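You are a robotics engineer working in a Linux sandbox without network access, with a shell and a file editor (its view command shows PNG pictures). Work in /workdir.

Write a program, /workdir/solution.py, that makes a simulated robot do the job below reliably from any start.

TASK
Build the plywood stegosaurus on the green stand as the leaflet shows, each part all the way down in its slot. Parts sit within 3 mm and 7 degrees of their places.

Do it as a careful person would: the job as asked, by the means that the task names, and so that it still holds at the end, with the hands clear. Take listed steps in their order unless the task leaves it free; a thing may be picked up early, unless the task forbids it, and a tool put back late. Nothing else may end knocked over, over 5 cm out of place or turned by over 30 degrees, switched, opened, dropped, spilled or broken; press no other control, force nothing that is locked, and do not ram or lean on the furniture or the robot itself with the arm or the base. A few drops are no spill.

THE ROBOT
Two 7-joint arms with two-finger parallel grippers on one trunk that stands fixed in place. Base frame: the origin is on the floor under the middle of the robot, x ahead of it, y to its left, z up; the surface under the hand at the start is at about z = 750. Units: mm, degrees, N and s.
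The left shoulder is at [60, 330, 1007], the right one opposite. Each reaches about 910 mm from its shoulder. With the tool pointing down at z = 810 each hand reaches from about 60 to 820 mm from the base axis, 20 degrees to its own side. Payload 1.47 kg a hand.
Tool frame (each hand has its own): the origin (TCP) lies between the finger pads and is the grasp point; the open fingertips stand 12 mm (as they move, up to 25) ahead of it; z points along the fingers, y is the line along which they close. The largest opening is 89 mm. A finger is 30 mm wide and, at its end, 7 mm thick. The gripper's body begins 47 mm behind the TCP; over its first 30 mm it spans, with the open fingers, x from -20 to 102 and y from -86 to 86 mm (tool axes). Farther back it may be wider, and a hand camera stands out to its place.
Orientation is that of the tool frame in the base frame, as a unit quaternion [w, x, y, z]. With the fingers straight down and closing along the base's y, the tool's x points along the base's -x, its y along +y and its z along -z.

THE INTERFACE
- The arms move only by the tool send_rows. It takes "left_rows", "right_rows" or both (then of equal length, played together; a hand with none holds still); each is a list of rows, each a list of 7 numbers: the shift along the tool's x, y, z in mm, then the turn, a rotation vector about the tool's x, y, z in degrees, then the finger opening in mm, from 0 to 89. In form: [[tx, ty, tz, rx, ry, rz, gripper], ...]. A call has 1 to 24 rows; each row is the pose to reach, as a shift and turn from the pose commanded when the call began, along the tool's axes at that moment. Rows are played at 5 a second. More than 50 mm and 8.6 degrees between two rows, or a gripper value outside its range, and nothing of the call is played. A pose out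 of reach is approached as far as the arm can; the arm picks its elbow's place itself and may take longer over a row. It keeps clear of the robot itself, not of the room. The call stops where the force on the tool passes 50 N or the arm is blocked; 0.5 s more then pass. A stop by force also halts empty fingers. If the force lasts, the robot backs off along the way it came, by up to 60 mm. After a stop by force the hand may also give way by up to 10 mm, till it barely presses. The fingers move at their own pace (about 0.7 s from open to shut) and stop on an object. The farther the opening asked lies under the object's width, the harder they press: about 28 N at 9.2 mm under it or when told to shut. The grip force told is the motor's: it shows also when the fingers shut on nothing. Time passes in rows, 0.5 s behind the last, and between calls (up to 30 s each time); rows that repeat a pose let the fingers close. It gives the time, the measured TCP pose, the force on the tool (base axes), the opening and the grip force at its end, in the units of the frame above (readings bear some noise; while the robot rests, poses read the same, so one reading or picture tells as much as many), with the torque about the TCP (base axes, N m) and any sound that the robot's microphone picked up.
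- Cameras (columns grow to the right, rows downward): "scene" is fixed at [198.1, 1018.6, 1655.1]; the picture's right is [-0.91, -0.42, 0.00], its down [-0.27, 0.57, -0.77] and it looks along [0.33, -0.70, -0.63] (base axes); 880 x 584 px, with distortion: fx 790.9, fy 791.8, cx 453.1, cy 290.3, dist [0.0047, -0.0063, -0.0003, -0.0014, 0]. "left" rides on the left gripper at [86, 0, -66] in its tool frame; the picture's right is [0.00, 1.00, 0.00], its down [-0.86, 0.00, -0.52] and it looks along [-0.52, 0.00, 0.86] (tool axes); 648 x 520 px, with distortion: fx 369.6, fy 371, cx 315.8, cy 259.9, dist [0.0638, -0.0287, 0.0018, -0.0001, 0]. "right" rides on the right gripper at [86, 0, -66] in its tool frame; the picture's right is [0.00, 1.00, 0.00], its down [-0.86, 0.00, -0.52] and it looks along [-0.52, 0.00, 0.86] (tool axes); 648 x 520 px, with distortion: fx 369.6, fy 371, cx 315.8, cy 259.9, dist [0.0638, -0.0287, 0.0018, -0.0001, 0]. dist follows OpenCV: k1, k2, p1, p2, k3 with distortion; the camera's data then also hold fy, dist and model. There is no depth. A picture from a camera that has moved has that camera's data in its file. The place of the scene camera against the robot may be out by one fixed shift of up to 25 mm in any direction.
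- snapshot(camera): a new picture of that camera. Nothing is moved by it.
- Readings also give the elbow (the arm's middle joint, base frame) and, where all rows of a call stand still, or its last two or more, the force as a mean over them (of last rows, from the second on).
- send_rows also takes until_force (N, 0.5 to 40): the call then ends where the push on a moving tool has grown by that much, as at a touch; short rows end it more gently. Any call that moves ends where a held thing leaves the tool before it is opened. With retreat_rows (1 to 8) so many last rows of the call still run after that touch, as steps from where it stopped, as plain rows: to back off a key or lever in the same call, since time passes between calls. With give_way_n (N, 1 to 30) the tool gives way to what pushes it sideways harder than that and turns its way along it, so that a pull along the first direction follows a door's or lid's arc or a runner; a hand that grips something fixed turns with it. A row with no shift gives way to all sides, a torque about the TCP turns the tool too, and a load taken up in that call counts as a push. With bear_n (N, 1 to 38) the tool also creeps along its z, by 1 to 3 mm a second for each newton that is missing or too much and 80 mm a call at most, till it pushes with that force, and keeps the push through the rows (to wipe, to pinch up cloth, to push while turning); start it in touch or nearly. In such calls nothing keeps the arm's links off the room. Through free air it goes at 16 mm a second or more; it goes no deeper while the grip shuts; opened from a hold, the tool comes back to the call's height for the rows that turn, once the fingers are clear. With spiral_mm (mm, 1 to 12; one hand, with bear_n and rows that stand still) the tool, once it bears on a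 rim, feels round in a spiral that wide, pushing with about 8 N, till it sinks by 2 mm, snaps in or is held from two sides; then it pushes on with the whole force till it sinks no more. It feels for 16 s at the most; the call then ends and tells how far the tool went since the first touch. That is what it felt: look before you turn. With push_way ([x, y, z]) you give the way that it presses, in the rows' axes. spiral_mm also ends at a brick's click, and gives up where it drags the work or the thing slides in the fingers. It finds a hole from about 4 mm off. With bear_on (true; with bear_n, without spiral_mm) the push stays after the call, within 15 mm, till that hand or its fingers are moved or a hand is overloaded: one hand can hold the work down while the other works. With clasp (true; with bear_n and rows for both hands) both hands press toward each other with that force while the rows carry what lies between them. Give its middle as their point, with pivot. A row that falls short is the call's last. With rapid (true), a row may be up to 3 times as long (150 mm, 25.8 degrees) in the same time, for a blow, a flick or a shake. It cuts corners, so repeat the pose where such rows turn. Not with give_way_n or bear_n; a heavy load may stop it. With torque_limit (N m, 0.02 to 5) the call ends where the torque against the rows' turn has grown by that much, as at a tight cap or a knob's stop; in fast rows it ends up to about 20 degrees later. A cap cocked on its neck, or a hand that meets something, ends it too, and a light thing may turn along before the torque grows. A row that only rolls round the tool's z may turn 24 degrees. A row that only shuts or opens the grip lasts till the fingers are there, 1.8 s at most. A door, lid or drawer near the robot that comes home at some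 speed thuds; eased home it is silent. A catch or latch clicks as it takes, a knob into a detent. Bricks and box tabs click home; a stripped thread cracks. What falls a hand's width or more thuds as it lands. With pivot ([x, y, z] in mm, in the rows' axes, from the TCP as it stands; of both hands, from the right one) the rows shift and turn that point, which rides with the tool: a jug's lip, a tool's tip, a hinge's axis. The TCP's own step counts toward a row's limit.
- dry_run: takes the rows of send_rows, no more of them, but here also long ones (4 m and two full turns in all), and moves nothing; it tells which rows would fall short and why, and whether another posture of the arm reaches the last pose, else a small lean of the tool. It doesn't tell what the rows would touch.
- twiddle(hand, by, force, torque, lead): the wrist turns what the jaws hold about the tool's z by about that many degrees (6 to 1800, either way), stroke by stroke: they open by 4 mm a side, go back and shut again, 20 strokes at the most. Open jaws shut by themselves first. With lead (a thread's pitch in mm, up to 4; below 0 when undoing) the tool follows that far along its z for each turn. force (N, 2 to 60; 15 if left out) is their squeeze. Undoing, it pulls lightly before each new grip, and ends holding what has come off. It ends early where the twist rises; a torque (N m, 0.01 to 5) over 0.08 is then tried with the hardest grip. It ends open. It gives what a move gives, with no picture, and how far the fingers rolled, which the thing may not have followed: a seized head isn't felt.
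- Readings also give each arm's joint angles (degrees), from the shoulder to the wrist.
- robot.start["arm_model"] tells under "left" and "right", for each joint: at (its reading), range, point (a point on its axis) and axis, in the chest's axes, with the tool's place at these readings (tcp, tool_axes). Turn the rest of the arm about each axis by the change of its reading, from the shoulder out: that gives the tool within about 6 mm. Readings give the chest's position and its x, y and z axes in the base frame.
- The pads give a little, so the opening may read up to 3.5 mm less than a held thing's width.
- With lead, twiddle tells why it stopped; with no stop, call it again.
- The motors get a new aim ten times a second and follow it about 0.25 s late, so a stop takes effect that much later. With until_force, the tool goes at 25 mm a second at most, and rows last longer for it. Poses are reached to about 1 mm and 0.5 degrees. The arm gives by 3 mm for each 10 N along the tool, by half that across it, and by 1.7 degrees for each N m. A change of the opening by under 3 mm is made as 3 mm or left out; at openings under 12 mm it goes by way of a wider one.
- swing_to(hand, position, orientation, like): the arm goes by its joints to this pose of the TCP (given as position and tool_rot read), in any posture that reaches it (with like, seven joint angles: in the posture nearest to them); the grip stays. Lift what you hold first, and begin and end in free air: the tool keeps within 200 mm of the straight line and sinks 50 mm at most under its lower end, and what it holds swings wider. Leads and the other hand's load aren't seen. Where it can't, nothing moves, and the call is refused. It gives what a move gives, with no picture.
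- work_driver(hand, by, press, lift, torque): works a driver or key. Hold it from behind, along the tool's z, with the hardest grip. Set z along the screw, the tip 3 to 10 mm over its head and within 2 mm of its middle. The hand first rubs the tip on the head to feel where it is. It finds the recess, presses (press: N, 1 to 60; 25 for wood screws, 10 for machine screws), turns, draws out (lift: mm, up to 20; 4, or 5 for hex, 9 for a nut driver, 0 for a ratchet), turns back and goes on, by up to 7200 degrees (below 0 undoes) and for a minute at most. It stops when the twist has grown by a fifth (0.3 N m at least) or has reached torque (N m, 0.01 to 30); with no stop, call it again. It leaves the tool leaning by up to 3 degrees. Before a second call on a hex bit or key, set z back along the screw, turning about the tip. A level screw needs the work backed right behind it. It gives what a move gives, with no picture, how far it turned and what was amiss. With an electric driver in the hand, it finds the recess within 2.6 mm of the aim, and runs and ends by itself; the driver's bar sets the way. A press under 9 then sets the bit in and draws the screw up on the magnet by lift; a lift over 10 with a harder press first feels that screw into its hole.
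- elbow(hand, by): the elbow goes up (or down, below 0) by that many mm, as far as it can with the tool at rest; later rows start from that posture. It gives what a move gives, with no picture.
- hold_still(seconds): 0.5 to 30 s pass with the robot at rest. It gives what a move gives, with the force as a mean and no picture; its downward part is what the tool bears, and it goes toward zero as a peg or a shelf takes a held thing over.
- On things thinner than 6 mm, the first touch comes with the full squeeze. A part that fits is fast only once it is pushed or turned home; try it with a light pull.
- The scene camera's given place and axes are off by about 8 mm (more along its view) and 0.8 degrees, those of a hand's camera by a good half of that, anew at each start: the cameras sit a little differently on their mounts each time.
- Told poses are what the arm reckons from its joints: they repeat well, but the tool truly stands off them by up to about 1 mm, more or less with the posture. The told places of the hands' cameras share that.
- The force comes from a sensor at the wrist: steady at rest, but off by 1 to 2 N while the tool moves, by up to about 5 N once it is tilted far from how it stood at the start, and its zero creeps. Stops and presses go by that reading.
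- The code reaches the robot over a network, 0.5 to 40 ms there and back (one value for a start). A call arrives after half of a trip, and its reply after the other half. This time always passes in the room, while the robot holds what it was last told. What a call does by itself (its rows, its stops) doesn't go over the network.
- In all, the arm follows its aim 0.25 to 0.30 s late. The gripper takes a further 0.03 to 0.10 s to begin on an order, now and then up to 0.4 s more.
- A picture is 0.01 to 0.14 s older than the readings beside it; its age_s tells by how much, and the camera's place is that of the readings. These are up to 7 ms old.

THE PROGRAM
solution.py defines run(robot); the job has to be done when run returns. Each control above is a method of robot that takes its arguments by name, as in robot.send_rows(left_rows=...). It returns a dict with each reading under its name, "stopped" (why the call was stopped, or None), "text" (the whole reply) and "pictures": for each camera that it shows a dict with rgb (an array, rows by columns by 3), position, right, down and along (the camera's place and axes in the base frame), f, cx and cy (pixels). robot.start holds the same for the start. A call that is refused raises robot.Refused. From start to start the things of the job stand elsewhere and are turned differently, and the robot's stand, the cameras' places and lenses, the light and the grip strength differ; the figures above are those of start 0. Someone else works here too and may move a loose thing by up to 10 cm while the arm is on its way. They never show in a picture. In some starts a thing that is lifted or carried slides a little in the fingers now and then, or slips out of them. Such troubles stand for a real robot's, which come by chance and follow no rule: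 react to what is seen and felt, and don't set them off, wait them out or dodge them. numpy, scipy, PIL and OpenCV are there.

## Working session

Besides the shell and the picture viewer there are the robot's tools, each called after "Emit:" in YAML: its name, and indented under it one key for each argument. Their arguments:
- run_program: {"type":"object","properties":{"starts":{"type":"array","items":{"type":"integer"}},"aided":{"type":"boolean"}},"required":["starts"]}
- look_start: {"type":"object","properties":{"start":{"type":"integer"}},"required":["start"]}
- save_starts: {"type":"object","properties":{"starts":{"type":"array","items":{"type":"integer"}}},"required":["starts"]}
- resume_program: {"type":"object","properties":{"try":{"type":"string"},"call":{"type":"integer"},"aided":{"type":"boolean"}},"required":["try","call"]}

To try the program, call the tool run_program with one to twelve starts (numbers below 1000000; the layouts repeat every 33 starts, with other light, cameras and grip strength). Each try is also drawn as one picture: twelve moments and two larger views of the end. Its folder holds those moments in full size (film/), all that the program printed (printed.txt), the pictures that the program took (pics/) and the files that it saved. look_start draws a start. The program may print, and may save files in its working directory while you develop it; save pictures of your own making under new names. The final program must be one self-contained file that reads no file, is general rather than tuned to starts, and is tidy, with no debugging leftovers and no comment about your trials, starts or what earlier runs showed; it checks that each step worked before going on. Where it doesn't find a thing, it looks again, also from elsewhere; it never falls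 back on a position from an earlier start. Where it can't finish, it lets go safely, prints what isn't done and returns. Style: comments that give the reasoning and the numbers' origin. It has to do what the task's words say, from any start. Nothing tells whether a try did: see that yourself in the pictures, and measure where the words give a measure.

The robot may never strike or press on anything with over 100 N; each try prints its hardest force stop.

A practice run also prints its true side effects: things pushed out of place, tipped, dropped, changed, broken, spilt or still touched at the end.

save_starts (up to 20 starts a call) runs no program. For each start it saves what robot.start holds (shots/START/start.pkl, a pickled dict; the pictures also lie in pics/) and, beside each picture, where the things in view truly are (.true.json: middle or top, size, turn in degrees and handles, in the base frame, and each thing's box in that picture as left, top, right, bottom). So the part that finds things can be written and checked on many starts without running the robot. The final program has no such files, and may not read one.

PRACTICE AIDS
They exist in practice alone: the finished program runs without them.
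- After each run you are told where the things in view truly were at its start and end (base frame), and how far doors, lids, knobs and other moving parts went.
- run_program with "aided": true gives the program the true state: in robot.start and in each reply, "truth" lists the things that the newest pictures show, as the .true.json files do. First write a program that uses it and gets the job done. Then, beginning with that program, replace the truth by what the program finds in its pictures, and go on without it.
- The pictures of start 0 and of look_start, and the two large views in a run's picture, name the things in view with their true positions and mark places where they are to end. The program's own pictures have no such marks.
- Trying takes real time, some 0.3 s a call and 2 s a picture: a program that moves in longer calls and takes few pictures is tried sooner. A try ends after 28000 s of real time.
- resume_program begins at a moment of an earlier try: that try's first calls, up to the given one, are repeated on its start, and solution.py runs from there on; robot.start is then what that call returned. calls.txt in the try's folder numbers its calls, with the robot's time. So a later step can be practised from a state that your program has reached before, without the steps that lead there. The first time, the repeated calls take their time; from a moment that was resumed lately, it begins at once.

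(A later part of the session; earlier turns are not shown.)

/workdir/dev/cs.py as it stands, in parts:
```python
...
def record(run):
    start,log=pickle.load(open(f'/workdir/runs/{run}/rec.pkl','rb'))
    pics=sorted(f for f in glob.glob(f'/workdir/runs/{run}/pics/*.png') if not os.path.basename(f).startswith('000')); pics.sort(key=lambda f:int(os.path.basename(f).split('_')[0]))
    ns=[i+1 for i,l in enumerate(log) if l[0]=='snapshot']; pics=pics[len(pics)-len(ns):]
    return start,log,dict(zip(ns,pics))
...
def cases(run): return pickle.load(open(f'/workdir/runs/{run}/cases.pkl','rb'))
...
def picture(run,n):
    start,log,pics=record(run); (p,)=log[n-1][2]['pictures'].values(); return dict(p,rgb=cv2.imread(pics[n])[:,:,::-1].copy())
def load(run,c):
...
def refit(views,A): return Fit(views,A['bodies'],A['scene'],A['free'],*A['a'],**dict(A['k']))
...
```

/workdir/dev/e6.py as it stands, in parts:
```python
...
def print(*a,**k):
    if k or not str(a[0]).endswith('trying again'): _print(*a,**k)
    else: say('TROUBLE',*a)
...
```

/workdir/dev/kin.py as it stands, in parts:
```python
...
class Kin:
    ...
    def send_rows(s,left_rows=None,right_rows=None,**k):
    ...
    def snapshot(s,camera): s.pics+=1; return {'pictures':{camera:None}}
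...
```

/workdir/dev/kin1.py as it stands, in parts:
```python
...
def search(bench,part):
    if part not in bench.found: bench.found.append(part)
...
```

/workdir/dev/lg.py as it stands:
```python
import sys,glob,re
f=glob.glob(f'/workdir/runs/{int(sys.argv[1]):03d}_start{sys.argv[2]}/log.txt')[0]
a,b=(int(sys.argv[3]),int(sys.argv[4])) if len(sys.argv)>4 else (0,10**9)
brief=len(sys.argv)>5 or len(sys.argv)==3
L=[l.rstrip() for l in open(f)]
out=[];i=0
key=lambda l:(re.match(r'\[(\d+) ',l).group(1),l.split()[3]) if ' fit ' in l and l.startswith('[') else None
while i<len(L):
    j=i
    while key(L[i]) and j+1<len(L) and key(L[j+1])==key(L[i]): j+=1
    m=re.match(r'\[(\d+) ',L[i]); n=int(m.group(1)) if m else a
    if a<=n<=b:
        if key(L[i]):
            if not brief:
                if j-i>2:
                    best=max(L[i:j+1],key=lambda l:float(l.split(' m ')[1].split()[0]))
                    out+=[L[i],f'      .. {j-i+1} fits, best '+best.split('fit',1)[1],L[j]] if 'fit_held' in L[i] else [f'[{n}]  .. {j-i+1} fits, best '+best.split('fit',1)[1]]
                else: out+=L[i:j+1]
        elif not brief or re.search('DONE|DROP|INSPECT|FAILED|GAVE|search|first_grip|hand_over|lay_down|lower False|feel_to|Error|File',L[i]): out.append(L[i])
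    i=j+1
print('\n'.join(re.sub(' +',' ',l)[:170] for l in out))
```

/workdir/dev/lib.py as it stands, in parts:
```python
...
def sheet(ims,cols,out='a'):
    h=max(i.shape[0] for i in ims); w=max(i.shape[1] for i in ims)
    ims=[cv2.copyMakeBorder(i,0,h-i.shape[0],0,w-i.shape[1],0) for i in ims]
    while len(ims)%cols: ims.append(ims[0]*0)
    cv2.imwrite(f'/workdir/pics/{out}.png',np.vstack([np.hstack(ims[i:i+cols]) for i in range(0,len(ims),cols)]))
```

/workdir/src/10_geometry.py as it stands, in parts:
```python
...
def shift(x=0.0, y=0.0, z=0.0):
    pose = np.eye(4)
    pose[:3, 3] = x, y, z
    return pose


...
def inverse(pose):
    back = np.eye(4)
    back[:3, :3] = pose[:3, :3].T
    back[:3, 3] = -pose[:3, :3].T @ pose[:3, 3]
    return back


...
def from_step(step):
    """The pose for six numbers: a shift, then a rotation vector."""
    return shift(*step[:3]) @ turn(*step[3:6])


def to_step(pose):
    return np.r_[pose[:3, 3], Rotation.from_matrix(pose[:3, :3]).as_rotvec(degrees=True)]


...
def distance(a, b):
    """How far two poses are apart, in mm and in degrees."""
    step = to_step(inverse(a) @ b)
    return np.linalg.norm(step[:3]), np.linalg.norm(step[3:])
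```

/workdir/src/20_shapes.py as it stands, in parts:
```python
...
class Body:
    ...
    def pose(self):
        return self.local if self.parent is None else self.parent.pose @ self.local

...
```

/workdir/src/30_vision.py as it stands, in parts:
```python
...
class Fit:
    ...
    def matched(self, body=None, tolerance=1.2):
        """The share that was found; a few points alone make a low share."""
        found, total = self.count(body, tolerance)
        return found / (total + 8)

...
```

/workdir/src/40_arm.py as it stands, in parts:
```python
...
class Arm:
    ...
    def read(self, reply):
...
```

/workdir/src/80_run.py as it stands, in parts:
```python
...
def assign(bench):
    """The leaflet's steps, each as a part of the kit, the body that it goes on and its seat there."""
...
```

View /workdir/pics/a.png

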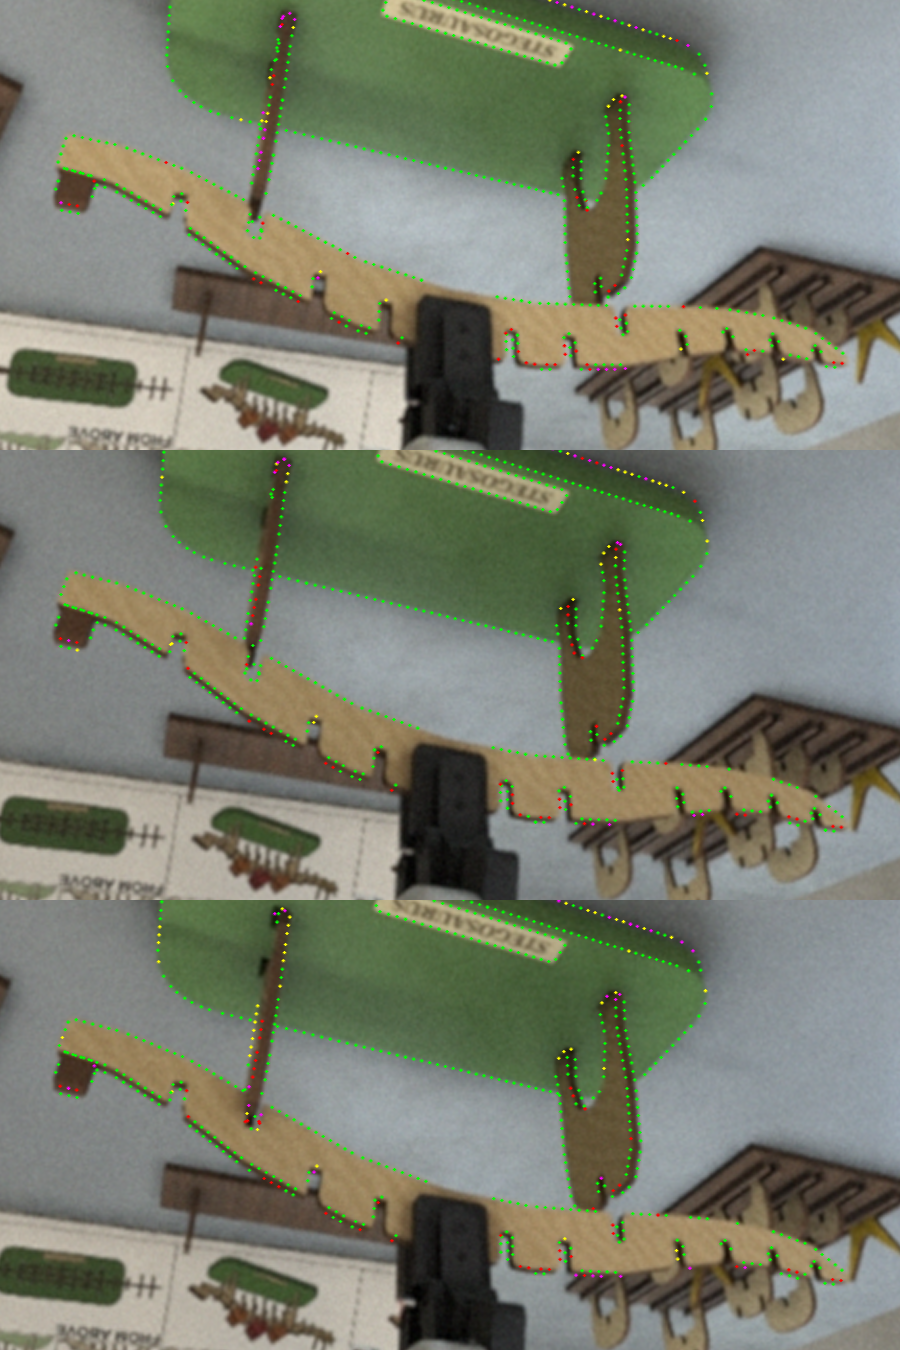

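```bash
cd /workdir && cat > /tmp/a.py <<'E'
exec(open('/workdir/dev/cs.py').read())
for run in sorted(os.path.basename(r) for r in glob.glob('/workdir/runs/020_*')+glob.glob('/workdir/runs/019_*')):
    if not os.path.exists(f'/workdir/runs/{run}/cases.pkl'): continue
    k=0; out=[]
    for c in cases(run):
        if c['who'] not in('fit_held','set_in'): continue
        b,views,A=load(run,c); steps=assign(b)
        last=A['bodies'][-1]
        if last.name=='backbone' and len(A['bodies'])>1 and len(views)==2 and k<2 or c['who']=='set_in' and 'leg' in last.name:
            f=refit(views,A); k+=last.name=='backbone'
            out.append(f"{c['n']} {last.name[:4]} "+' '.join('%.1f/%.2f'%(to_step(inverse(s.pose@t)@p.pose)[3],f.matched(p)) for p,s,t in steps[:2] if p in A['bodies']))
        if k>=2: break
    print(run,' | '.join(out))
E
OMP_NUM_THREADS=1 python3 /tmp/a.py; python3 dev/lg.py 20 12 260 345 | grep -E "lower|DONE|STEP"; python3 dev/lg.py 20 7 300 380 | grep -E "lower|DONE|STEP"
```

```text
019_start0 
019_start1 191 hind -0.1/0.84 | 238 fore -0.1/0.68 -0.9/0.88 | 266 back 3.0/0.90 -0.9/0.88 | 275 back 0.2/0.88 0.0/0.80
019_start2 
019_start3 
019_start6 141 hind 0.1/0.84 | 183 fore 0.1/0.86 -0.1/0.85 | 213 back 0.1/0.89 -0.3/0.89 | 219 back 0.3/0.86 0.2/0.83
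019_start7 154 hind -1.5/0.85 | 255 fore -1.5/0.80 -0.0/0.84 | 285 back -0.6/0.87 0.0/0.85 | 291 back -0.1/0.86 0.1/0.78
020_start10 176 hind -0.2/0.87 | 253 fore -0.2/0.90 0.1/0.86
020_start11 192 hind 0.7/0.83
020_start12 244 hind -0.5/0.90 | 286 fore -0.5/0.91 -0.2/0.88 | 314 back 0.3/0.89 -0.3/0.88 | 320 back 0.0/0.88 0.1/0.82
020_start13 236 hind -0.2/0.93 | 313 fore -0.2/0.88 -0.7/0.86 | 341 back 0.0/0.88 0.4/0.87 | 347 back 0.3/0.86 0.4/0.84
020_start14 185 hind 0.1/0.85 | 227 fore 0.1/0.68 0.1/0.79 | 255 back 3.1/0.86 0.3/0.84 | 264 back 2.9/0.87 0.1/0.83
020_start4 175 hind -0.0/0.88 | 217 fore -0.0/0.68 0.3/0.88 | 245 back 0.1/0.88 0.4/0.82 | 251 back -0.2/0.88 -0.6/0.84
020_start5 307 hind 0.1/0.91 | 349 fore 0.1/0.91 -0.7/0.78 | 444 back -0.1/0.85 0.4/0.83 | 450 back -0.1/0.76 -0.1/0.91
020_start7 174 hind 0.2/0.87 | 251 fore 0.2/0.78 -0.1/0.83 | 344 back 3.0/0.91 0.1/0.90 | 353 back 3.1/0.89 0.0/0.90
020_start8 218 hind 0.0/0.85 | 260 fore 0.0/0.89 0.4/0.83 | 288 back 0.6/0.90 0.1/0.82 | 294 back 0.2/0.88 0.1/0.78
020_start9 233 hind -1.1/0.88 | 275 fore -1.1/0.84 -0.7/0.85 | 367 back 0.5/0.91 -0.7/0.94 | 373 back -0.1/0.84 -0.7/0.45
[276 396s] lower True h 0.3 [-0.73 -0.32 0.67 -0.25 0.38 0.37] F [ 0.6 0.3 -0.2] None cpu 0.0
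[286 402s] DONE foreleg [-0.14 -0.04 0.23 -0.25 -0.08 -0.06] [443.26 -51.33 760.23 -0.25 -0.08 2.45]
[286 402s] STEP backbone
[316 449s] lower True h 0.3 [ 0.58 -0.21 0.67 -0.07 0.08 -0.17] F [ 0.1 -0.4 -0.1] None cpu 0.0
[326 456s] DONE backbone [ 0.06 -0.21 0.18 -0.09 0.13 -0.14] [439.32 32.91 816.18 -0.09 0.13 -87.56]
[326 456s] STEP long rib
[348 505s] lower False h 0.3 [-0.7 0.94 12.92 -0.14 0.1 0.1 ] F [-0.3 -0.2 2.2] stopped in row 4 (right hand): the force on the tool changed by as much as was asked; the 
[357 514s] lower False h 0.3 [-0.54 0.79 12.85 -0.03 0.17 0.03] F [-0.3 -0.3 2. ] stopped in row 4 (right hand): the force on the tool changed by as much as was asked; th
[366 524s] lower False h 0.3 [-0.85 1.18 12.54 0.16 -0.19 0.19] F [-0.4 -0.5 2. ] stopped in row 4 (right hand): the force on the tool changed by as much as was asked; th
[375 533s] lower False h 0.3 [-0.03 0.78 12.71 0.26 -0.08 0.17] F [-0.5 0.3 2.1] stopped in row 4 (right hand): the force on the tool changed by as much as was asked; the
```

```bash
cd /workdir && python3 dev/lg.py 20 12 440 540; python3 - <<'E'
import pickle
start,log=pickle.load(open('/workdir/runs/020_start12/rec.pkl','rb'))
for n in range(455,485):
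    nm,kw,out=log[n-1]
    if nm=='snapshot' or isinstance(out,str): continue
    print(n,nm,{k:(len(v) if 'rows' in k else v) for k,v in kw.items() if k not in('position','orientation','like')},out['left_position'],out['left_finger_gap'],out['left_contact_force'],out['right_position'],(out.get('stopped') or '')[:40])
E
```

```text
[441 600s] fit set_in 2 plain rib [-0.18 0.21 0.25 -0.06 0.02 0.1 ] m 0.83 n114
[441 600s] set_in cpu 5.6
[441 600s] DONE plain rib [-0.18 0.21 0.25 -0.06 0.02 0.1 ] [438.88 60.76 823.56 0.02 -0.13 2.55]
[441 600s] STEP short rib
[447 608s] fit sight 1 short rib [-0.08 0.01 0. 0.25 0. -0.02] m 0.71 n44
[447 608s] sight cpu 1.1
[447 608s] direct_grip left [20.5 0. 28.4] z[ 0. 0. -1.] x[1. 0. 0.] w5 lean 0 cpu 0.3
[455 620s] feel_to short 1.357247855572952 [0.5 0.3 0.1]
[457 622s] pick gap 4.8 cpu 0.9
[464 635s] fit fit_held 1 short rib [ 0.09 0.1 -0.12 0.02 0.11 0.07] m 0.77 n55
[470 640s] fit fit_held 2 short rib [-0.47 -0.16 -0.3 -0.02 0.02 -0.11] m 0.73 n63
[474 647s] lower False h 0.3 [ 0.63 -0.43 11.81 0.14 -0.05 0.08] F [ 0.6 0.5 -0.9] stopped in row 4 (left hand): the force on the tool changed by as much as was asked; th
[479 650s] fit check 1 stand [-1.4 0.36 -0. 0. -0. 0.05] m 0.70 n148
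[504 686s] set_in FAILED the stand can't be found
[504 686s] TROUBLE the stand can't be found; trying again
[509 714s] fit check 1 stand [-1.15 0.07 -0. 0. 0. 0.09] m 0.83 n151
[534 750s] set_in FAILED the stand had to be found anew
[534 750s] TROUBLE the stand had to be found anew; trying again
[539 779s] fit check 1 stand [ 0.72 1.44 -0. 0. -0. 0.24] m 0.26 n122
455 send_rows {'left_rows': 7, 'until_force': 5} [537.8, 372.1, 812.3] 19.6 [0.5, 0.3, 0.1] [363.9, -38.0, 987.4] 
456 send_rows {'left_rows': 1} [537.6, 372.2, 812.2] 4.8 [0.5, 0.4, 0.3] [363.9, -38.0, 987.4] 
457 send_rows {'left_rows': 2} [537.3, 370.8, 825.4] 4.8 [0.3, 0.2, -0.3] [363.8, -38.0, 987.4] 
458 swing_to {'hand': 'right'} [537.4, 370.9, 825.2] 4.8 [0.4, 0.2, -0.4] [349.8, -379.4, 1039.8] 
459 send_rows {'right_rows': 1} [537.3, 370.9, 825.2] 4.8 [0.3, 0.4, -0.3] [350.3, -379.2, 1040.2] 
460 send_rows {'left_rows': 17} [462.6, -22.3, 959.2] 4.8 [0.4, 0.4, -0.1] [350.3, -379.2, 1040.2] 
461 swing_to {'hand': 'right'} [462.4, -22.1, 959.3] 4.8 [0.1, 0.4, -0.3] [404.0, -141.3, 985.1] 
462 send_rows {'right_rows': 1} [462.5, -22.1, 959.3] 4.8 [0.1, 0.5, -0.1] [404.3, -141.4, 985.4] 
463 hold_still {'seconds': 0.5} [462.5, -22.1, 959.3] 4.8 [0.2, 0.3, -0.2] [404.3, -141.4, 985.4] 
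465 send_rows {'left_rows': 1} [462.2, -23.5, 960.7] 4.8 [0.0, 0.2, -0.1] [404.2, -141.5, 985.3] 
466 send_rows {'left_rows': 3} [463.7, -22.1, 904.5] 4.8 [0.3, 0.5, -0.1] [404.2, -141.4, 985.3] 
467 hold_still {'seconds': 0.5} [463.9, -22.1, 905.0] 4.8 [0.3, 0.5, -0.1] [404.3, -141.4, 985.3] 
469 hold_still {'seconds': 0.5} [463.8, -22.1, 904.9] 4.8 [0.2, 0.4, -0.2] [404.3, -141.4, 985.4] 
471 send_rows {'left_rows': 1} [463.1, -22.8, 904.7] 4.8 [0.0, 0.5, -0.1] [404.3, -141.5, 985.3] 
472 send_rows {'left_rows': 8, 'until_force': 5} [463.4, -24.0, 888.9] 4.8 [-0.1, 0.6, 0.3] [404.2, -141.4, 985.3] stopped in row 6 (left hand): the force 
473 send_rows {'left_rows': 4, 'until_force': 7} [463.6, -23.4, 888.4] 4.8 [0.1, 0.4, 0.1] [404.2, -141.4, 985.4] stopped in row 4 (left hand): the force 
474 send_rows {'left_rows': 4, 'until_force': 12} [463.5, -23.4, 887.0] 4.8 [0.6, 0.5, -0.9] [404.3, -141.4, 985.3] stopped in row 4 (left hand): the force 
475 send_rows {'left_rows': 1} [462.2, -22.9, 907.7] 4.8 [-0.2, 0.5, -0.1] [404.1, -141.3, 985.4] 
476 hold_still {'seconds': 0.5} [462.1, -22.9, 907.2] 4.8 [0.1, 0.4, -0.4] [404.2, -141.4, 985.3] 
478 hold_still {'seconds': 0.5} [462.1, -23.0, 907.2] 4.8 [0.3, 0.5, -0.4] [404.3, -141.4, 985.3] 
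480 send_rows {'left_rows': 14} [565.5, 379.7, 1079.4] 4.8 [0.0, -0.4, -0.5] [404.0, -141.5, 985.4] 
481 hold_still {'seconds': 0.5} [565.5, 379.7, 1078.5] 4.8 [0.3, -0.4, -0.4] [404.3, -141.4, 985.3] 
483 swing_to {'hand': 'right'} [565.6, 379.7, 1078.5] 4.8 [0.6, -0.2, -0.4] [569.8, -230.6, 1084.7] 
484 send_rows {'right_rows': 1} [565.5, 379.7, 1078.6] 4.8 [0.4, -0.3, -0.5] [569.6, -230.5, 1084.3] 
```

```bash
cd /workdir && cat >> dev/cs.py <<'E'
def shots(run,ns,cols=3,scale=1.0,out='a',crop=None):
    ims=[]
    for n in ns:
        im=picture(run,n)['rgb'][::-1,::-1,::-1].copy()
        if crop: im=im[crop[2]:crop[3],crop[0]:crop[1]]
        im=cv2.resize(im,None,fx=scale,fy=scale,interpolation=cv2.INTER_CUBIC if scale>1 else cv2.INTER_AREA); cv2.putText(im,str(n),(5,20),0,.6,(0,255,255),2); ims.append(im)
    sheet(ims,cols,out)
def calls(run,a,b):
    start,log,pics=record(run)
    for n in range(a,b+1):
        nm,kw,out=log[n-1]
        if isinstance(out,str): print(n,nm,'REFUSED',out[:80]); continue
        if nm=='snapshot': print(n,'snap',kw['camera']); continue
        if nm=='hold_still': continue
        s=kw.get('hand') or ('left' if 'left_rows' in kw else 'right')
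        print(n,nm[:5],s[0],len(kw.get(s+'_rows',[])),kw.get('until_force',''),out[s+'_position'],out[s+'_finger_gap'],out[s+'_contact_force'],'STOP '+out['stopped'][8:50] if out.get('stopped') else '')
E
python3 -c "
exec(open('/workdir/dev/cs.py').read())
shots('020_start12',[468,477,470,479],2,1.2,crop=(60,590,60,500))"
```

```text
(no output)
```

View /workdir/pics/a.png

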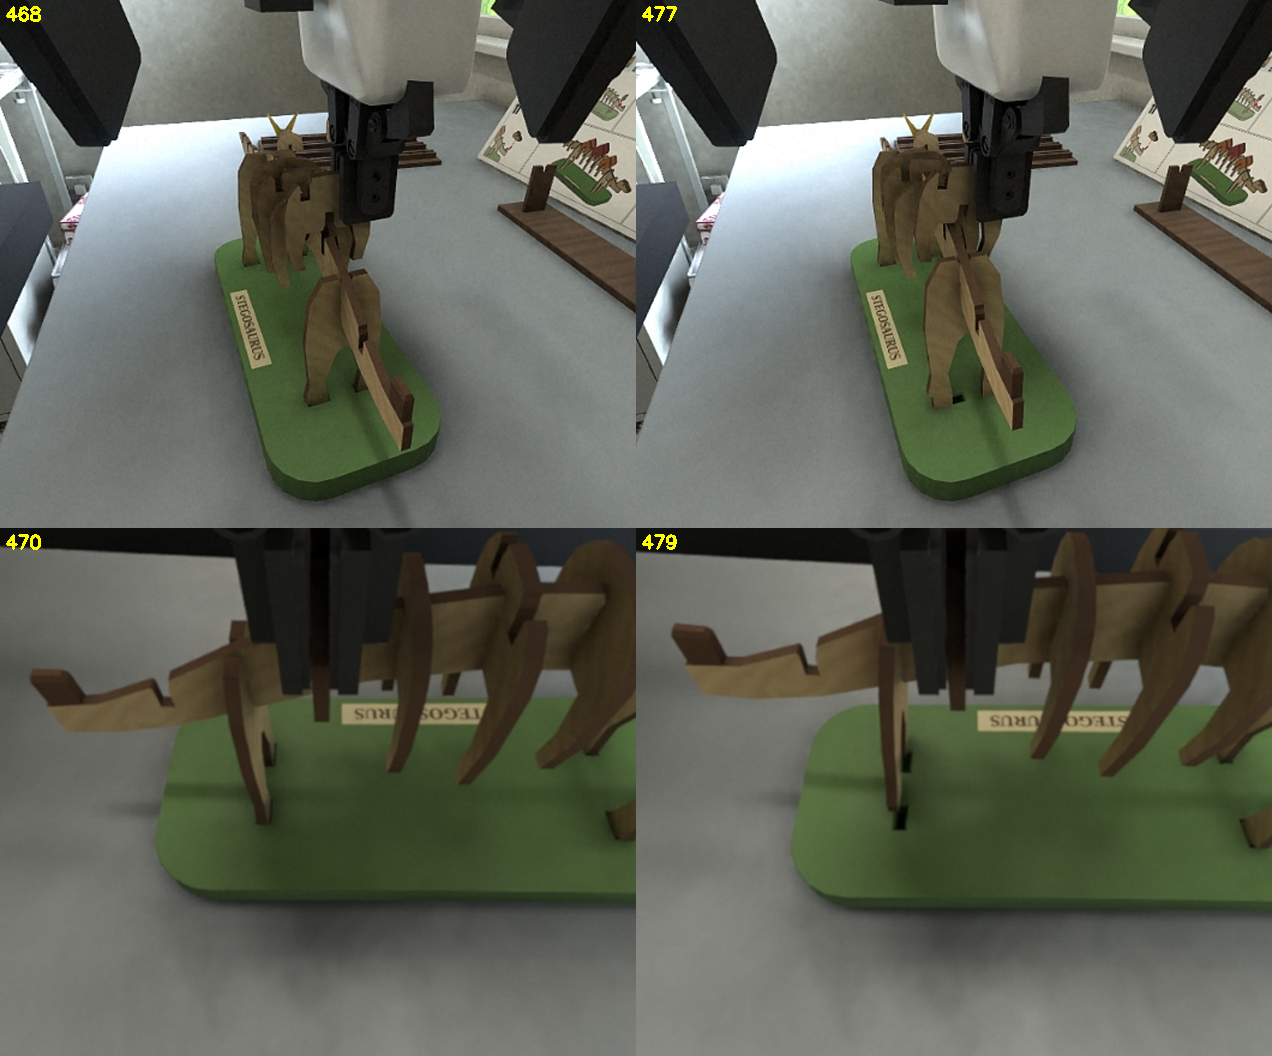

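```bash
cd /workdir && cat > /tmp/b.py <<'E'
import glob,re,pickle,numpy as np,collections
np.set_printoptions(precision=2,suppress=True,linewidth=170)
D=collections.defaultdict(list); Lw=collections.defaultdict(list)
num=lambda s:np.array([float(x) for x in s.split()])
for r in sorted(glob.glob('/workdir/runs/019_*')+glob.glob('/workdir/runs/020_*')):
    start,log=pickle.load(open(r+'/rec.pkl','rb')); cnt=collections.Counter(); step=None
    for l in open(r+'/log.txt'):
        m=re.match(r'\[(\d+) \d+s\]\s+(STEP|DONE|lower) (.*)',l)
        if not m: continue
        n=int(m.group(1))
        if m.group(2)=='STEP': cnt[m.group(3)]+=1; step=f'{m.group(3)} {cnt[m.group(3)]}'
        elif m.group(2)=='DONE': D[step].append(num(re.search(r'\[(.*?)\]',m.group(3)).group(1)))
        else:
            e=num(re.search(r'\[(.*?)\]',m.group(3)).group(1)); k=0
            while log[n-1-k][1].get('until_force'): k+=1
            stops=[log[i][2] for i in range(n-k,n) if log[i][2].get('stopped')]
            s='left' if 'left_rows' in log[n-1][1] else 'right'
            Lw[step].append(e)
            if stops: print(r[-11:],n,step,m.group(3)[:5],e,'stops at',[round(o[s+'_position'][2]-log[n-1][2][s+'_position'][2]+e[2],1) for o in stops])
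for k in D: print('%-14s'%k,len(D[k]),np.mean(D[k],0),np.std(D[k],0)[:3],'| lower',np.mean(Lw[k],0)[:3],np.std(Lw[k],0)[:2])
E
python3 /tmp/b.py
```

```text
/019_start1 168 0 hind leg 1 False [ 0.5  -0.77  3.79 -0.05  0.06  0.19] stops at [np.float64(3.6)]
/019_start1 181 0 hind leg 1 True  [ 0.03  0.36  0.56  0.18 -0.15 -0.3 ] stops at [np.float64(9.9)]
/019_start1 270 2 backbone 1 False [ 1.22  0.49 10.34  0.23 -0.24 -0.1 ] stops at [np.float64(10.5), np.float64(10.4), np.float64(10.3)]
/019_start6 131 0 hind leg 1 True  [-0.39  0.29  0.54 -0.02 -0.13  0.03] stops at [np.float64(8.7)]
/019_start7 521 6 short rib 1 True  [-0.09 -0.2   1.01 -0.09  0.11 -0.07] stops at [np.float64(1.0)]
/019_start7 1518 14 large plate 1 False [ 1.06 -0.85 18.05 -0.22 -0.46 -0.11] stops at [np.float64(18.2), np.float64(17.9), np.float64(18.0)]
020_start12 474 short rib 1 False [ 0.63 -0.43 11.81  0.14 -0.05  0.08] stops at [np.float64(13.7), np.float64(13.2), np.float64(11.8)]
020_start13 843 short rib 1 True  [ 0.3   0.25  1.33  0.05 -0.18 -0.13] stops at [np.float64(1.3)]
020_start14 259 backbone 1 False [ 1.79  0.39 11.36  0.28 -0.05 -0.24] stops at [np.float64(11.9), np.float64(11.8), np.float64(11.4)]
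020_start14 268 backbone 1 False [ 1.93  0.45 11.4   0.04 -0.39  0.22] stops at [np.float64(12.3), np.float64(11.6), np.float64(11.4)]
/020_start4 474 short rib 1 True  [-0.51  0.6   0.56 -0.07  0.16 -0.08] stops at [np.float64(13.7), np.float64(13.4)]
/020_start5 832 short rib 1 True  [ 0.51  0.44  1.1  -0.03  0.    0.28] stops at [np.float64(1.1)]
/020_start7 348 backbone 1 False [-0.7   0.94 12.92 -0.14  0.1   0.1 ] stops at [np.float64(12.9), np.float64(13.3), np.float64(12.9)]
/020_start7 357 backbone 1 False [-0.54  0.79 12.85 -0.03  0.17  0.03] stops at [np.float64(13.4), np.float64(12.8), np.float64(12.8)]
/020_start7 366 backbone 1 False [-0.85  1.18 12.54  0.16 -0.19  0.19] stops at [np.float64(12.9), np.float64(12.8), np.float64(12.5)]
/020_start7 375 backbone 1 False [-0.03  0.78 12.71  0.26 -0.08  0.17] stops at [np.float64(12.8), np.float64(12.8), np.float64(12.7)]
/020_start7 389 backbone 1 False [0.36 0.63 9.63 0.1  0.01 0.13] stops at [np.float64(10.1), np.float64(9.7), np.float64(9.6)]
/020_start7 398 backbone 1 False [-0.04  0.77 12.36  0.41 -0.09  0.1 ] stops at [np.float64(12.5), np.float64(12.1), np.float64(12.4)]
/020_start7 407 backbone 1 False [-0.19  0.26 10.04  0.04 -0.01 -0.09] stops at [np.float64(12.5), np.float64(12.7), np.float64(10.0)]
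/020_start7 416 backbone 1 False [-0.43  0.68 12.48  0.16  0.1   0.17] stops at [np.float64(12.6), np.float64(12.5), np.float64(12.5)]
/020_start7 430 backbone 1 False [-0.87  0.62 12.26 -0.06  0.02  0.09] stops at [np.float64(13.2), np.float64(12.3), np.float64(12.3)]
/020_start7 439 backbone 1 False [-0.31  0.47  9.7  -0.08 -0.08  0.12] stops at [np.float64(9.9), np.float64(9.9), np.float64(9.7)]
/020_start7 448 backbone 1 False [-0.38  0.13 10.14 -0.2  -0.22  0.04] stops at [np.float64(9.9), np.float64(10.1), np.float64(10.1)]
/020_start7 457 backbone 1 False [-0.75 -0.1  10.04 -0.3  -0.03  0.11] stops at [np.float64(12.6), np.float64(12.7), np.float64(10.0)]
/020_start7 471 backbone 1 False [-0.34  0.24 11.49  0.14  0.02 -0.17] stops at [np.float64(12.4), np.float64(12.6), np.float64(11.5)]
/020_start7 480 backbone 1 False [ 0.13 -0.33  9.28 -0.04 -0.02  0.14] stops at [np.float64(10.2), np.float64(9.8), np.float64(9.3)]
/020_start7 489 backbone 1 False [-0.3  -0.15  9.4   0.16  0.04  0.06] stops at [np.float64(10.4), np.float64(9.9), np.float64(9.4)]
/020_start7 498 backbone 1 False [-1.46  0.23 11.74  0.03  0.28 -0.  ] stops at [np.float64(13.0), np.float64(12.7), np.float64(11.7)]
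/020_start9 223 hind leg 1 True  [ 0.55 -0.03  0.46 -0.04 -0.06  0.1 ] stops at [np.float64(8.1)]
0 hind leg 1   3 [ 0.03 -0.11  0.7  -0.5  -0.09 -0.  ] [0.13 0.14 0.05] | lower [0.03 0.13 1.33] [0.32 0.54]
1 foreleg 1    3 [-0.02  0.02  0.48 -0.32 -0.13  0.  ] [0.21 0.08 0.11] | lower [-0.25 -0.02  0.67] [0.18 0.28]
2 backbone 1   3 [ 0.07  0.01  0.08 -0.13  0.01 -0.04] [0.1  0.16 0.03] | lower [0.48 0.28 2.86] [0.46 0.18]
3 long rib 1   3 [-0.16 -0.15 -0.03  0.01  0.15  0.21] [0.03 0.07 0.03] | lower [-0.2  -0.05  0.17] [0.46 0.43]
4 plain rib 1  3 [-0.27 -0.15  0.6   0.02  0.32  0.1 ] [0.18 0.2  0.04] | lower [ 0.15 -0.34  0.62] [0.18 0.41]
5 plain rib 1  3 [-0.05 -0.02  0.15  0.08  0.17 -0.07] [0.15 0.2  0.02] | lower [ 0.11 -0.13  0.23] [0.21 0.35]
6 short rib 1  3 [ 0.08 -0.12  1.13  0.03  0.15  0.03] [0.18 0.12 0.04] | lower [ 0.18 -0.44  1.04] [0.19 0.42]
7 short rib 1  2 [ 0.07 -0.32  0.84  0.21 -0.18 -0.13] [0.04 0.01 0.01] | lower [ 0.1  -0.24  0.54] [0.26 0.22]
8 wide ring 1  2 [-0.11 -0.2  -0.38 -0.05 -0.12  0.09] [0.   0.08 0.18] | lower [ 0.23 -0.15  0.1 ] [0.5  0.21]
9 wide ring 1  2 [  88.56 -266.44  459.04   -0.21   -0.23  -45.49] [ 88.51 266.32 458.98] | lower [ 0.03 -0.51  0.04] [0. 0.]
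10 narrow ring 1 2 [-0.1  -0.05 -0.07 -0.08 -0.25  0.36] [0.02 0.17 0.01] | lower [0.13 0.11 0.14] [0.17 0.29]
11 spikes 1    2 [-0.08 -0.11 -0.15  0.08  0.01 -0.01] [0.08 0.   0.05] | lower [-0.14 -0.11  0.05] [0.24 0.73]
12 spikes 1    2 [-0.02  0.11 -0.17  0.04  0.01 -0.1 ] [0.11 0.06 0.09] | lower [-0.04 -0.24  0.06] [0.07 0.49]
13 large plate 1 2 [-0.08 -0.43 -0.47  2.28 -0.18  0.17] [0.07 0.04 0.11] | lower [0.18 0.14 0.78] [0.35 0.06]
14 large plate 1 2 [-0.09 -0.75  0.22  1.19 -0.4   0.86] [0.07 0.07 0.29] | lower [ 0.23 -0.56  5.87] [0.72 0.25]
15 small plate 1 2 [-0.15 -0.26 -0.21  2.08 -0.32  0.16] [0.01 0.07 0.1 ] | lower [-0.09 -0.12  0.44] [0.1  0.29]
16 small plate 1 2 [-0.06 -0.35  0.07  0.8  -0.16  0.5 ] [0.06 0.04 0.29] | lower [ 0.08 -0.27 -0.21] [0.03 0.15]
17 small plate 1 2 [ 0.   -0.34 -0.38  1.6  -0.45  0.97] [0.08 0.23 0.24] | lower [-0.62  0.15  0.04] [0.28 0.02]
18 small plate 1 2 [ 0.01 -0.44  0.18  0.79 -0.18  0.65] [0.01 0.08 0.29] | lower [0.48 0.27 0.43] [0.21 0.08]
19 skull 1     2 [218.61 -87.85 367.27  -0.18   2.    -2.83] [218.82  87.87 365.46] | lower [0.48 0.61 0.82] [0. 0.]
hind leg 1     10 [-0.03  0.02  0.53 -0.09 -0.05  0.01] [0.24 0.18 0.22] | lower [0.12 0.12 0.52] [0.35 0.4 ]
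foreleg 1      9 [-0.09  0.01  0.29 -0.17 -0.06  0.03] [0.15 0.23 0.1 ] | lower [-0.22 -0.2   0.54] [0.29 0.47]
backbone 1     6 [-0.04 -0.11  0.13 -0.06  0.06 -0.06] [0.14 0.15 0.12] | lower [-0.09  0.24  7.15] [0.73 0.43]
long rib 1     6 [-0.08  0.05 -0.1   0.02  0.15 -0.04] [0.21 0.21 0.13] | lower [0.02 0.07 0.32] [0.51 0.49]
plain rib 1    5 [-0.05  0.11  0.63  0.01  0.19  0.02] [0.21 0.16 0.1 ] | lower [0.23 0.   0.74] [0.45 0.43]
plain rib 2    5 [-0.1  -0.01  0.07 -0.1   0.07 -0.05] [0.16 0.14 0.11] | lower [-0.07  0.09  0.45] [0.14 0.3 ]
short rib 1    4 [-0.14  0.02  0.98 -0.03  0.26  0.1 ] [0.05 0.17 0.09] | lower [0.24 0.14 3.21] [0.4  0.38]
short rib 2    3 [-0.29  0.14  0.64  0.04  0.23  0.04] [0.15 0.24 0.16] | lower [-0.25  0.13  0.62] [0.13 0.7 ]
wide ring 1    3 [-0.15 -0.15 -0.1  -0.    0.24 -0.24] [0.1  0.14 0.09] | lower [ 0.16 -0.23  0.54] [0.18 0.27]
wide ring 2    2 [-0.29 -0.08 -0.24  0.08 -0.24 -0.11] [0.18 0.06 0.1 ] | lower [-0.36 -0.16  0.31] [0.05 0.25]
narrow ring 1  2 [ 0.04  0.17 -0.04  0.3  -0.03  0.32] [0.08 0.38 0.1 ] | lower [-0.02 -0.11  0.36] [0.03 0.45]
spikes 1       2 [-0.05  0.18  0.05 -0.01 -0.02 -0.18] [0.12 0.11 0.07] | lower [0.12 0.22 0.39] [0.47 0.19]
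large plate 1  2 [-0.07 -0.2  -0.24  1.49  0.36 -0.71] [0.12 0.07 0.03] | lower [0.1  0.19 0.26] [0.1  0.04]
large plate 2  2 [-0.1  -0.6   0.09  1.12  0.12 -0.24] [0.05 0.07 0.38] | lower [ 0.2  -0.32 -0.01] [0.09 0.09]
small plate 1  2 [-0.14 -0.22 -0.44  2.41 -0.28  0.41] [0.03 0.17 0.14] | lower [-0.51  0.18  0.06] [0.22 0.08]
small plate 2  2 [-0.11 -0.53  0.04  1.07 -0.28  1.19] [0.15 0.1  0.15] | lower [ 0.29  0.31 -0.03] [0.14 0.23]
small plate 3  2 [ 0.15 -0.15 -0.15  1.44  0.04  0.11] [0.01 0.04 0.24] | lower [ 0.3  -0.01  0.27] [0.12 0.27]
small plate 4  2 [ 0.18 -0.54  0.37  0.82  0.25 -0.55] [0.02 0.39 0.02] | lower [-0.09  0.38 -0.28] [0.4  0.51]
skull 1        1 [-0.07 -0.02  0.37  0.09  3.41 -0.12] [0. 0. 0.] | lower [-0.31 -0.65  0.18] [0. 0.]
```

```bash
cd /workdir && cat > /tmp/c.py <<'E'
exec(open('/workdir/dev/cs.py').read())
def pose(o,s):
    w,*v=o[s+'_tool_rot']; p=shift(*o[s+'_position']); p[:3,:3]=Rotation.from_quat([*v,w]).as_matrix(); return p
R=[]
for run in ['020_start4','020_start13','020_start5','019_start6','019_start7']:
    start,log,_=record(run); prev=start; last={}
    for n,(nm,kw,out) in enumerate(log):
        if isinstance(out,str) or nm=='snapshot': continue
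        if nm=='send_rows' and not out.get('stopped'):
            s='left' if 'left_rows' in kw else 'right'; rows=kw[s+'_rows']
            goal=pose(prev,s)@from_step(rows[-1]); got=pose(out,s); d=goal[:3,3]-pose(prev,s)[:3,3]
            nx=log[n+1] if n+1<len(log) else None
            rest=pose(nx[2],s)[:3,3]-goal[:3,3] if nx and nx[0]=='hold_still' else np.full(3,np.nan)
            R.append([np.linalg.norm(d),d[2],np.linalg.norm(d)/len(rows)*5,kw.get('until_force',0),*(got[:3,3]-goal[:3,3]),*rest,s=='left',distance(goal,got)[1]])
        prev=out
R=np.array(R)
for nm,m in [('zero',R[:,0]<0.01),('tiny<3',(R[:,0]>0.01)&(R[:,0]<3)),('down 100mm/s',(R[:,1]<-30)&(R[:,0]<-1.02*R[:,1])&(R[:,3]==0)),('down slow uf',(R[:,1]<-10)&(R[:,0]<-1.05*R[:,1])&(R[:,3]==5)),('down uf8',(R[:,1]<-10)&(R[:,0]<-1.05*R[:,1])&(R[:,3]==8)),('up',(R[:,1]>10)&(R[:,0]<1.05*R[:,1])),('far',R[:,0]>200)]:
    for s in (1,0):
        k=m&(R[:,10]==s); print(nm,'LR'[1-s],k.sum(),'mean',R[k,4:7].mean(0),'sd',R[k,4:7].std(0),'rest mean',np.nanmean(R[k,7:10],0),'sd',np.nanstd(R[k,7:10],0),'ang %.2f'%R[k,11].mean())
E
python3 /tmp/c.py 2>/dev/null
```

```text
zero L 374 mean [ 0.02  0.01 -0.02] sd [0.35 0.27 0.71] rest mean [-0.07  0.03 -0.17] sd [0.31 0.24 0.45] ang 0.10
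zero R 205 mean [ 0.   -0.01 -0.08] sd [0.26 0.36 0.37] rest mean [-0.01  0.02 -0.06] sd [0.25 0.25 0.34] ang 0.10
tiny<3 L 378 mean [ 0.07 -0.03 -0.  ] sd [0.4  0.47 0.44] rest mean [0.07 0.01 0.03] sd [0.38 0.46 0.38] ang 0.30
tiny<3 R 332 mean [ 0.06 -0.   -0.02] sd [0.41 0.45 0.42] rest mean [-0.   -0.09  0.01] sd [0.3  0.48 0.37] ang 0.30
down 100mm/s L 259 mean [ 0.   -0.04  0.09] sd [0.47 0.5  0.67] rest mean [-0.08  0.01  0.1 ] sd [0.44 0.49 0.47] ang 0.26
down 100mm/s R 121 mean [-0.03 -0.01  0.14] sd [0.53 0.58 0.56] rest mean [-0.1  -0.06  0.14] sd [0.44 0.56 0.42] ang 0.27
down slow uf L 111 mean [ 0.04 -0.06  0.03] sd [0.4  0.42 0.44] rest mean [ 0.01 -0.15  0.22] sd [0.31 0.36 0.39] ang 0.29
down slow uf R 52 mean [-0.07  0.02 -0.15] sd [0.4  0.39 0.36] rest mean [-0.05  0.04  0.15] sd [0.35 0.27 0.34] ang 0.29
down uf8 L 15 mean [-0.03 -0.12 -0.1 ] sd [0.52 0.26 0.73] rest mean [nan nan nan] sd [nan nan nan] ang 0.27
down uf8 R 3 mean [ 0.13  0.14 -0.33] sd [0.35 0.39 0.24] rest mean [nan nan nan] sd [nan nan nan] ang 0.33
up L 469 mean [-0.09  0.03 -0.14] sd [0.42 0.42 0.59] rest mean [ 0.01  0.03 -0.15] sd [0.42 0.41 0.41] ang 0.12
up R 207 mean [  0.92   2.02 -12.06] sd [ 3.87  7.68 42.58] rest mean [-0.05 -0.13 -0.1 ] sd [0.38 0.38 0.37] ang 0.12
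far L 78 mean [-0.17 -0.02  0.11] sd [0.91 0.89 1.01] rest mean [-0.14 -0.63 -0.06] sd [0.8  1.13 0.34] ang 0.31
far R 27 mean [0.1  0.2  0.01] sd [0.98 0.82 1.05] rest mean [ 0.53 -1.02  0.31] sd [0. 0. 0.] ang 0.32
```

```bash
cd /workdir && cat > dev/x1.py <<'E'
import numpy as np
from scipy.spatial.transform import Rotation as Rot
np.set_printoptions(precision=1,suppress=True,linewidth=170)
def run(robot):
    S={'o':robot.start}; s='left'
    def R(): w,*v=S['o'][s+'_tool_rot']; return Rot.from_quat([*v,w])
    R0=R()
    def go(pts,**k):
        p=np.array(S['o'][s+'_position']); t=S['o']['t']
        rows=[[*map(float,R().inv().apply(np.array(q)-p)),*map(float,(R().inv()*R0).as_rotvec(degrees=True)),0.0] for q in pts]
        S['o']=o=robot.send_rows(left_rows=rows,**k)
        return f"{np.array(o[s+'_position'])-T} F{np.array(o[s+'_contact_force'])} {o['t']-t:.1f}s {'STOP' if o['stopped'] else ''}"
    T=np.array([462.9,-23.0,876.0])
    for off,mode in [((0,-1.5),'circle'),((1.6,0),'circle'),((0,2.6),'circle'),((-2.4,0),'spiral')]:
        q=T+(*off,0); go([q+(0,0,20)]); 
        print(off,mode,go([q+(0,0,z) for z in (16,12,8,4,0.5)],until_force=4))
        p=np.array(S['o'][s+'_position'])
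        if S['o']['stopped']:
            if mode=='circle':
                for rad in (1,2):
                    if S['o'][s+'_position'][2]-T[2]<8: break
                    p=np.array([*q[:2],S['o'][s+'_position'][2]])
                    print('   ',rad,go([p+rad*np.array([np.cos(a),np.sin(a),0]) for a in np.arange(12)*np.pi/4]+[p],bear_n=3))
            else:
                print('   ',go([p]*3,bear_n=8,spiral_mm=4)); print(S['o']['text'][:400])
        robot.snapshot(camera='right')
        p=np.array(S['o'][s+'_position']); zs=np.arange(p[2]+1.5,T[2]+20,1.5)
        print('  up',go([(p[0]+0.5*np.cos(k*1.6),p[1]+0.5*np.sin(k*1.6),z) for k,z in enumerate(zs)]))
        robot.snapshot(camera='right')
E
cp dev/x1.py solution.py
```

```text
(no output)
```

Emit:
resume_program:
  try: "020_start12"
  call: 470

```text
start 12: the program ran to its end; ended at 685 s after 25 calls; force stops 0; side effects: dino rib1 is still touched; picture: runs/021_start12/film.png
truly, at the start (base frame, mm): model stand middle [530.0, -21.0, 760.0], turned 143.0 degrees; hind leg frame middle [711.0, 477.0, 815.0], turned -5.0 degrees; foreleg frame middle [704.0, 397.0, 808.0], turned -5.0 degrees; short rib middle [517.0, 375.0, 787.0], turned -5.0 degrees; small back plate middle [605.0, -240.0, 779.0], turned -105.0 degrees; small back plate middle [632.0, -331.0, 779.0], turned -105.0 degrees; plain rib middle [620.0, 486.0, 790.0], turned -5.0 degrees; long rib middle [708.0, 437.0, 796.0], turned -5.0 degrees; large back plate middle [584.0, -317.0, 784.0], turned -105.0 degrees; large back plate middle [701.0, -266.0, 784.0], turned -105.0 degrees; plain rib middle [700.0, 358.0, 790.0], turned -5.0 degrees; short rib middle [616.0, 446.0, 787.0], turned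 -5.0 degrees; small back plate middle [653.0, -253.0, 779.0], turned -105.0 degrees; small back plate middle [680.0, -344.0, 779.0], turned -105.0 degrees; wide bone ring middle [521.0, 414.0, 777.0], turned -5.0 degrees; wide bone ring middle [609.0, 366.0, 777.0], turned -5.0 degrees
truly, at the end (base frame, mm): model stand middle [439.0, 32.0, 760.0], turned -87.0 degrees; hind leg frame middle [435.0, 117.0, 817.0], turned 3.0 degrees; foreleg frame middle [443.0, -50.0, 810.0], turned 3.0 degrees; short rib middle [439.0, -22.0, 866.0], turned 1.0 degrees; small back plate middle [605.0, -240.0, 779.0], turned -105.0 degrees; small back plate middle [632.0, -331.0, 779.0], turned -105.0 degrees; plain rib middle [438.0, 62.0, 856.0], turned 3.0 degrees; long rib middle [439.0, 34.0, 853.0], turned 3.0 degrees; large back plate middle [584.0, -317.0, 784.0], turned -105.0 degrees; large back plate middle [701.0, -266.0, 784.0], turned -105.0 degrees; plain rib middle [440.0, 6.0, 853.0], turned 3.0 degrees; short rib middle [616.0, 445.0, 787.0], turned -5.0 degrees; small back plate middle [653.0, -253.0, 779.0], turned -105.0 degrees; small back plate middle [680.0, -344.0, 779.0], turned -105.0 degrees; wide bone ring middle [520.0, 414.0, 777.0], turned -5.0 degrees; wide bone ring middle [608.0, 365.0, 777.0], turned -5.0 degrees
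(0, -1.5) circle [ 0.2 -1.8 13. ] F[-0.1  0.3  0.4] 1.3s STOP
    1 [ 0.2 -1.9 12.9] F[0.1 0.5 3.1] 3.1s 
    2 [-0.6 -0.6 12.9] F[0.7 0.5 2.5] 3.2s 
  up [-0.3 -1.4 16.9] F[ 0.3  0.6 -0.5] 1.3s 
(1.6, 0) circle [ 1.3 -0.1  0.5] F[ 0.1  0.6 -0.1] 1.5s 
  up [ 1.3 -0.6 19.2] F[ 0.2  0.6 -0.5] 3.0s 
(0, 2.6) circle [ 0.6  1.8 15.7] F[ 0.3  0.5 -0.3] 1.1s STOP
    1 [ 0.4  2.1 15.5] F[-0.2  0.3  3.3] 3.2s 
    2 [-0.3  3.2 15.6] F[0.5 0.4 2.7] 3.1s 
  up [-0.4  3.4 16.6] F[ 0.1  0.5 -0.4] 1.0s 
(-2.4, 0) spiral [-2.4 -0.2 11.5] F[0.1 0.5 0.4] 1.3s STOP
    [-1.9  0.1 10.9] F[-0.4  0.4  7.5] 17.2s 
t: 683.4
left_position: [461.0, -22.9, 886.9]
left_tool_rot: [-0.001, 0.999, 0.032, 0.005]
left_contact_force: [-0.4, 0.4, 7.5]
left_mean force: [0.16, 0.68, 7.72]
left_wrist_torque: [-0.09, 0.15, 0.02]
left_finger_gap: 4.8
left_gripper_force: 24.7
left_joint angles: [23.5, 17.7, 19.7, 109.2, -7.9, 54.0, 50.7]
left_elbow: [178.2, 259.0, 1271.1]
right_position: [403.8, -141.6, 985.6]
right_tool_rot
  up [-2.6  1.7 14.6] F[ 0.2  0.5 -0.4] 1.7s
```

```bash
cd /workdir && python3 - <<'E'
s=open('dev/x1.py').read()
a=s.index("    for off,mode in")
s=s[:a]+'''    for off in [(0,y) for y in (0,0.5,-0.5,1,-1,1.5,-1.5,2,-2,2.5,-2.5,0)]+[(x,0.3) for x in (0.7,-0.7,1.4,-1.4,2,-2,2.6,-2.6)]:
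        q=T+(*off,0); a=go([q+(0,0,19)]); a=go([q+(0,0,18)])
        print(off,a[:17],'->',go([q+(0,0,z) for z in np.arange(17,6.5,-1.5)],until_force=2.5))
        p=np.array(S['o'][s+'_position']); zs=np.arange(p[2]+2,T[2]+20,2)
        go([(p[0],p[1],z) for k,z in enumerate(zs)])
    robot.snapshot(camera='right')
'''
open('dev/x2.py','w').write(s); open('solution.py','w').write(s)
E
```

```text
(no output)
```

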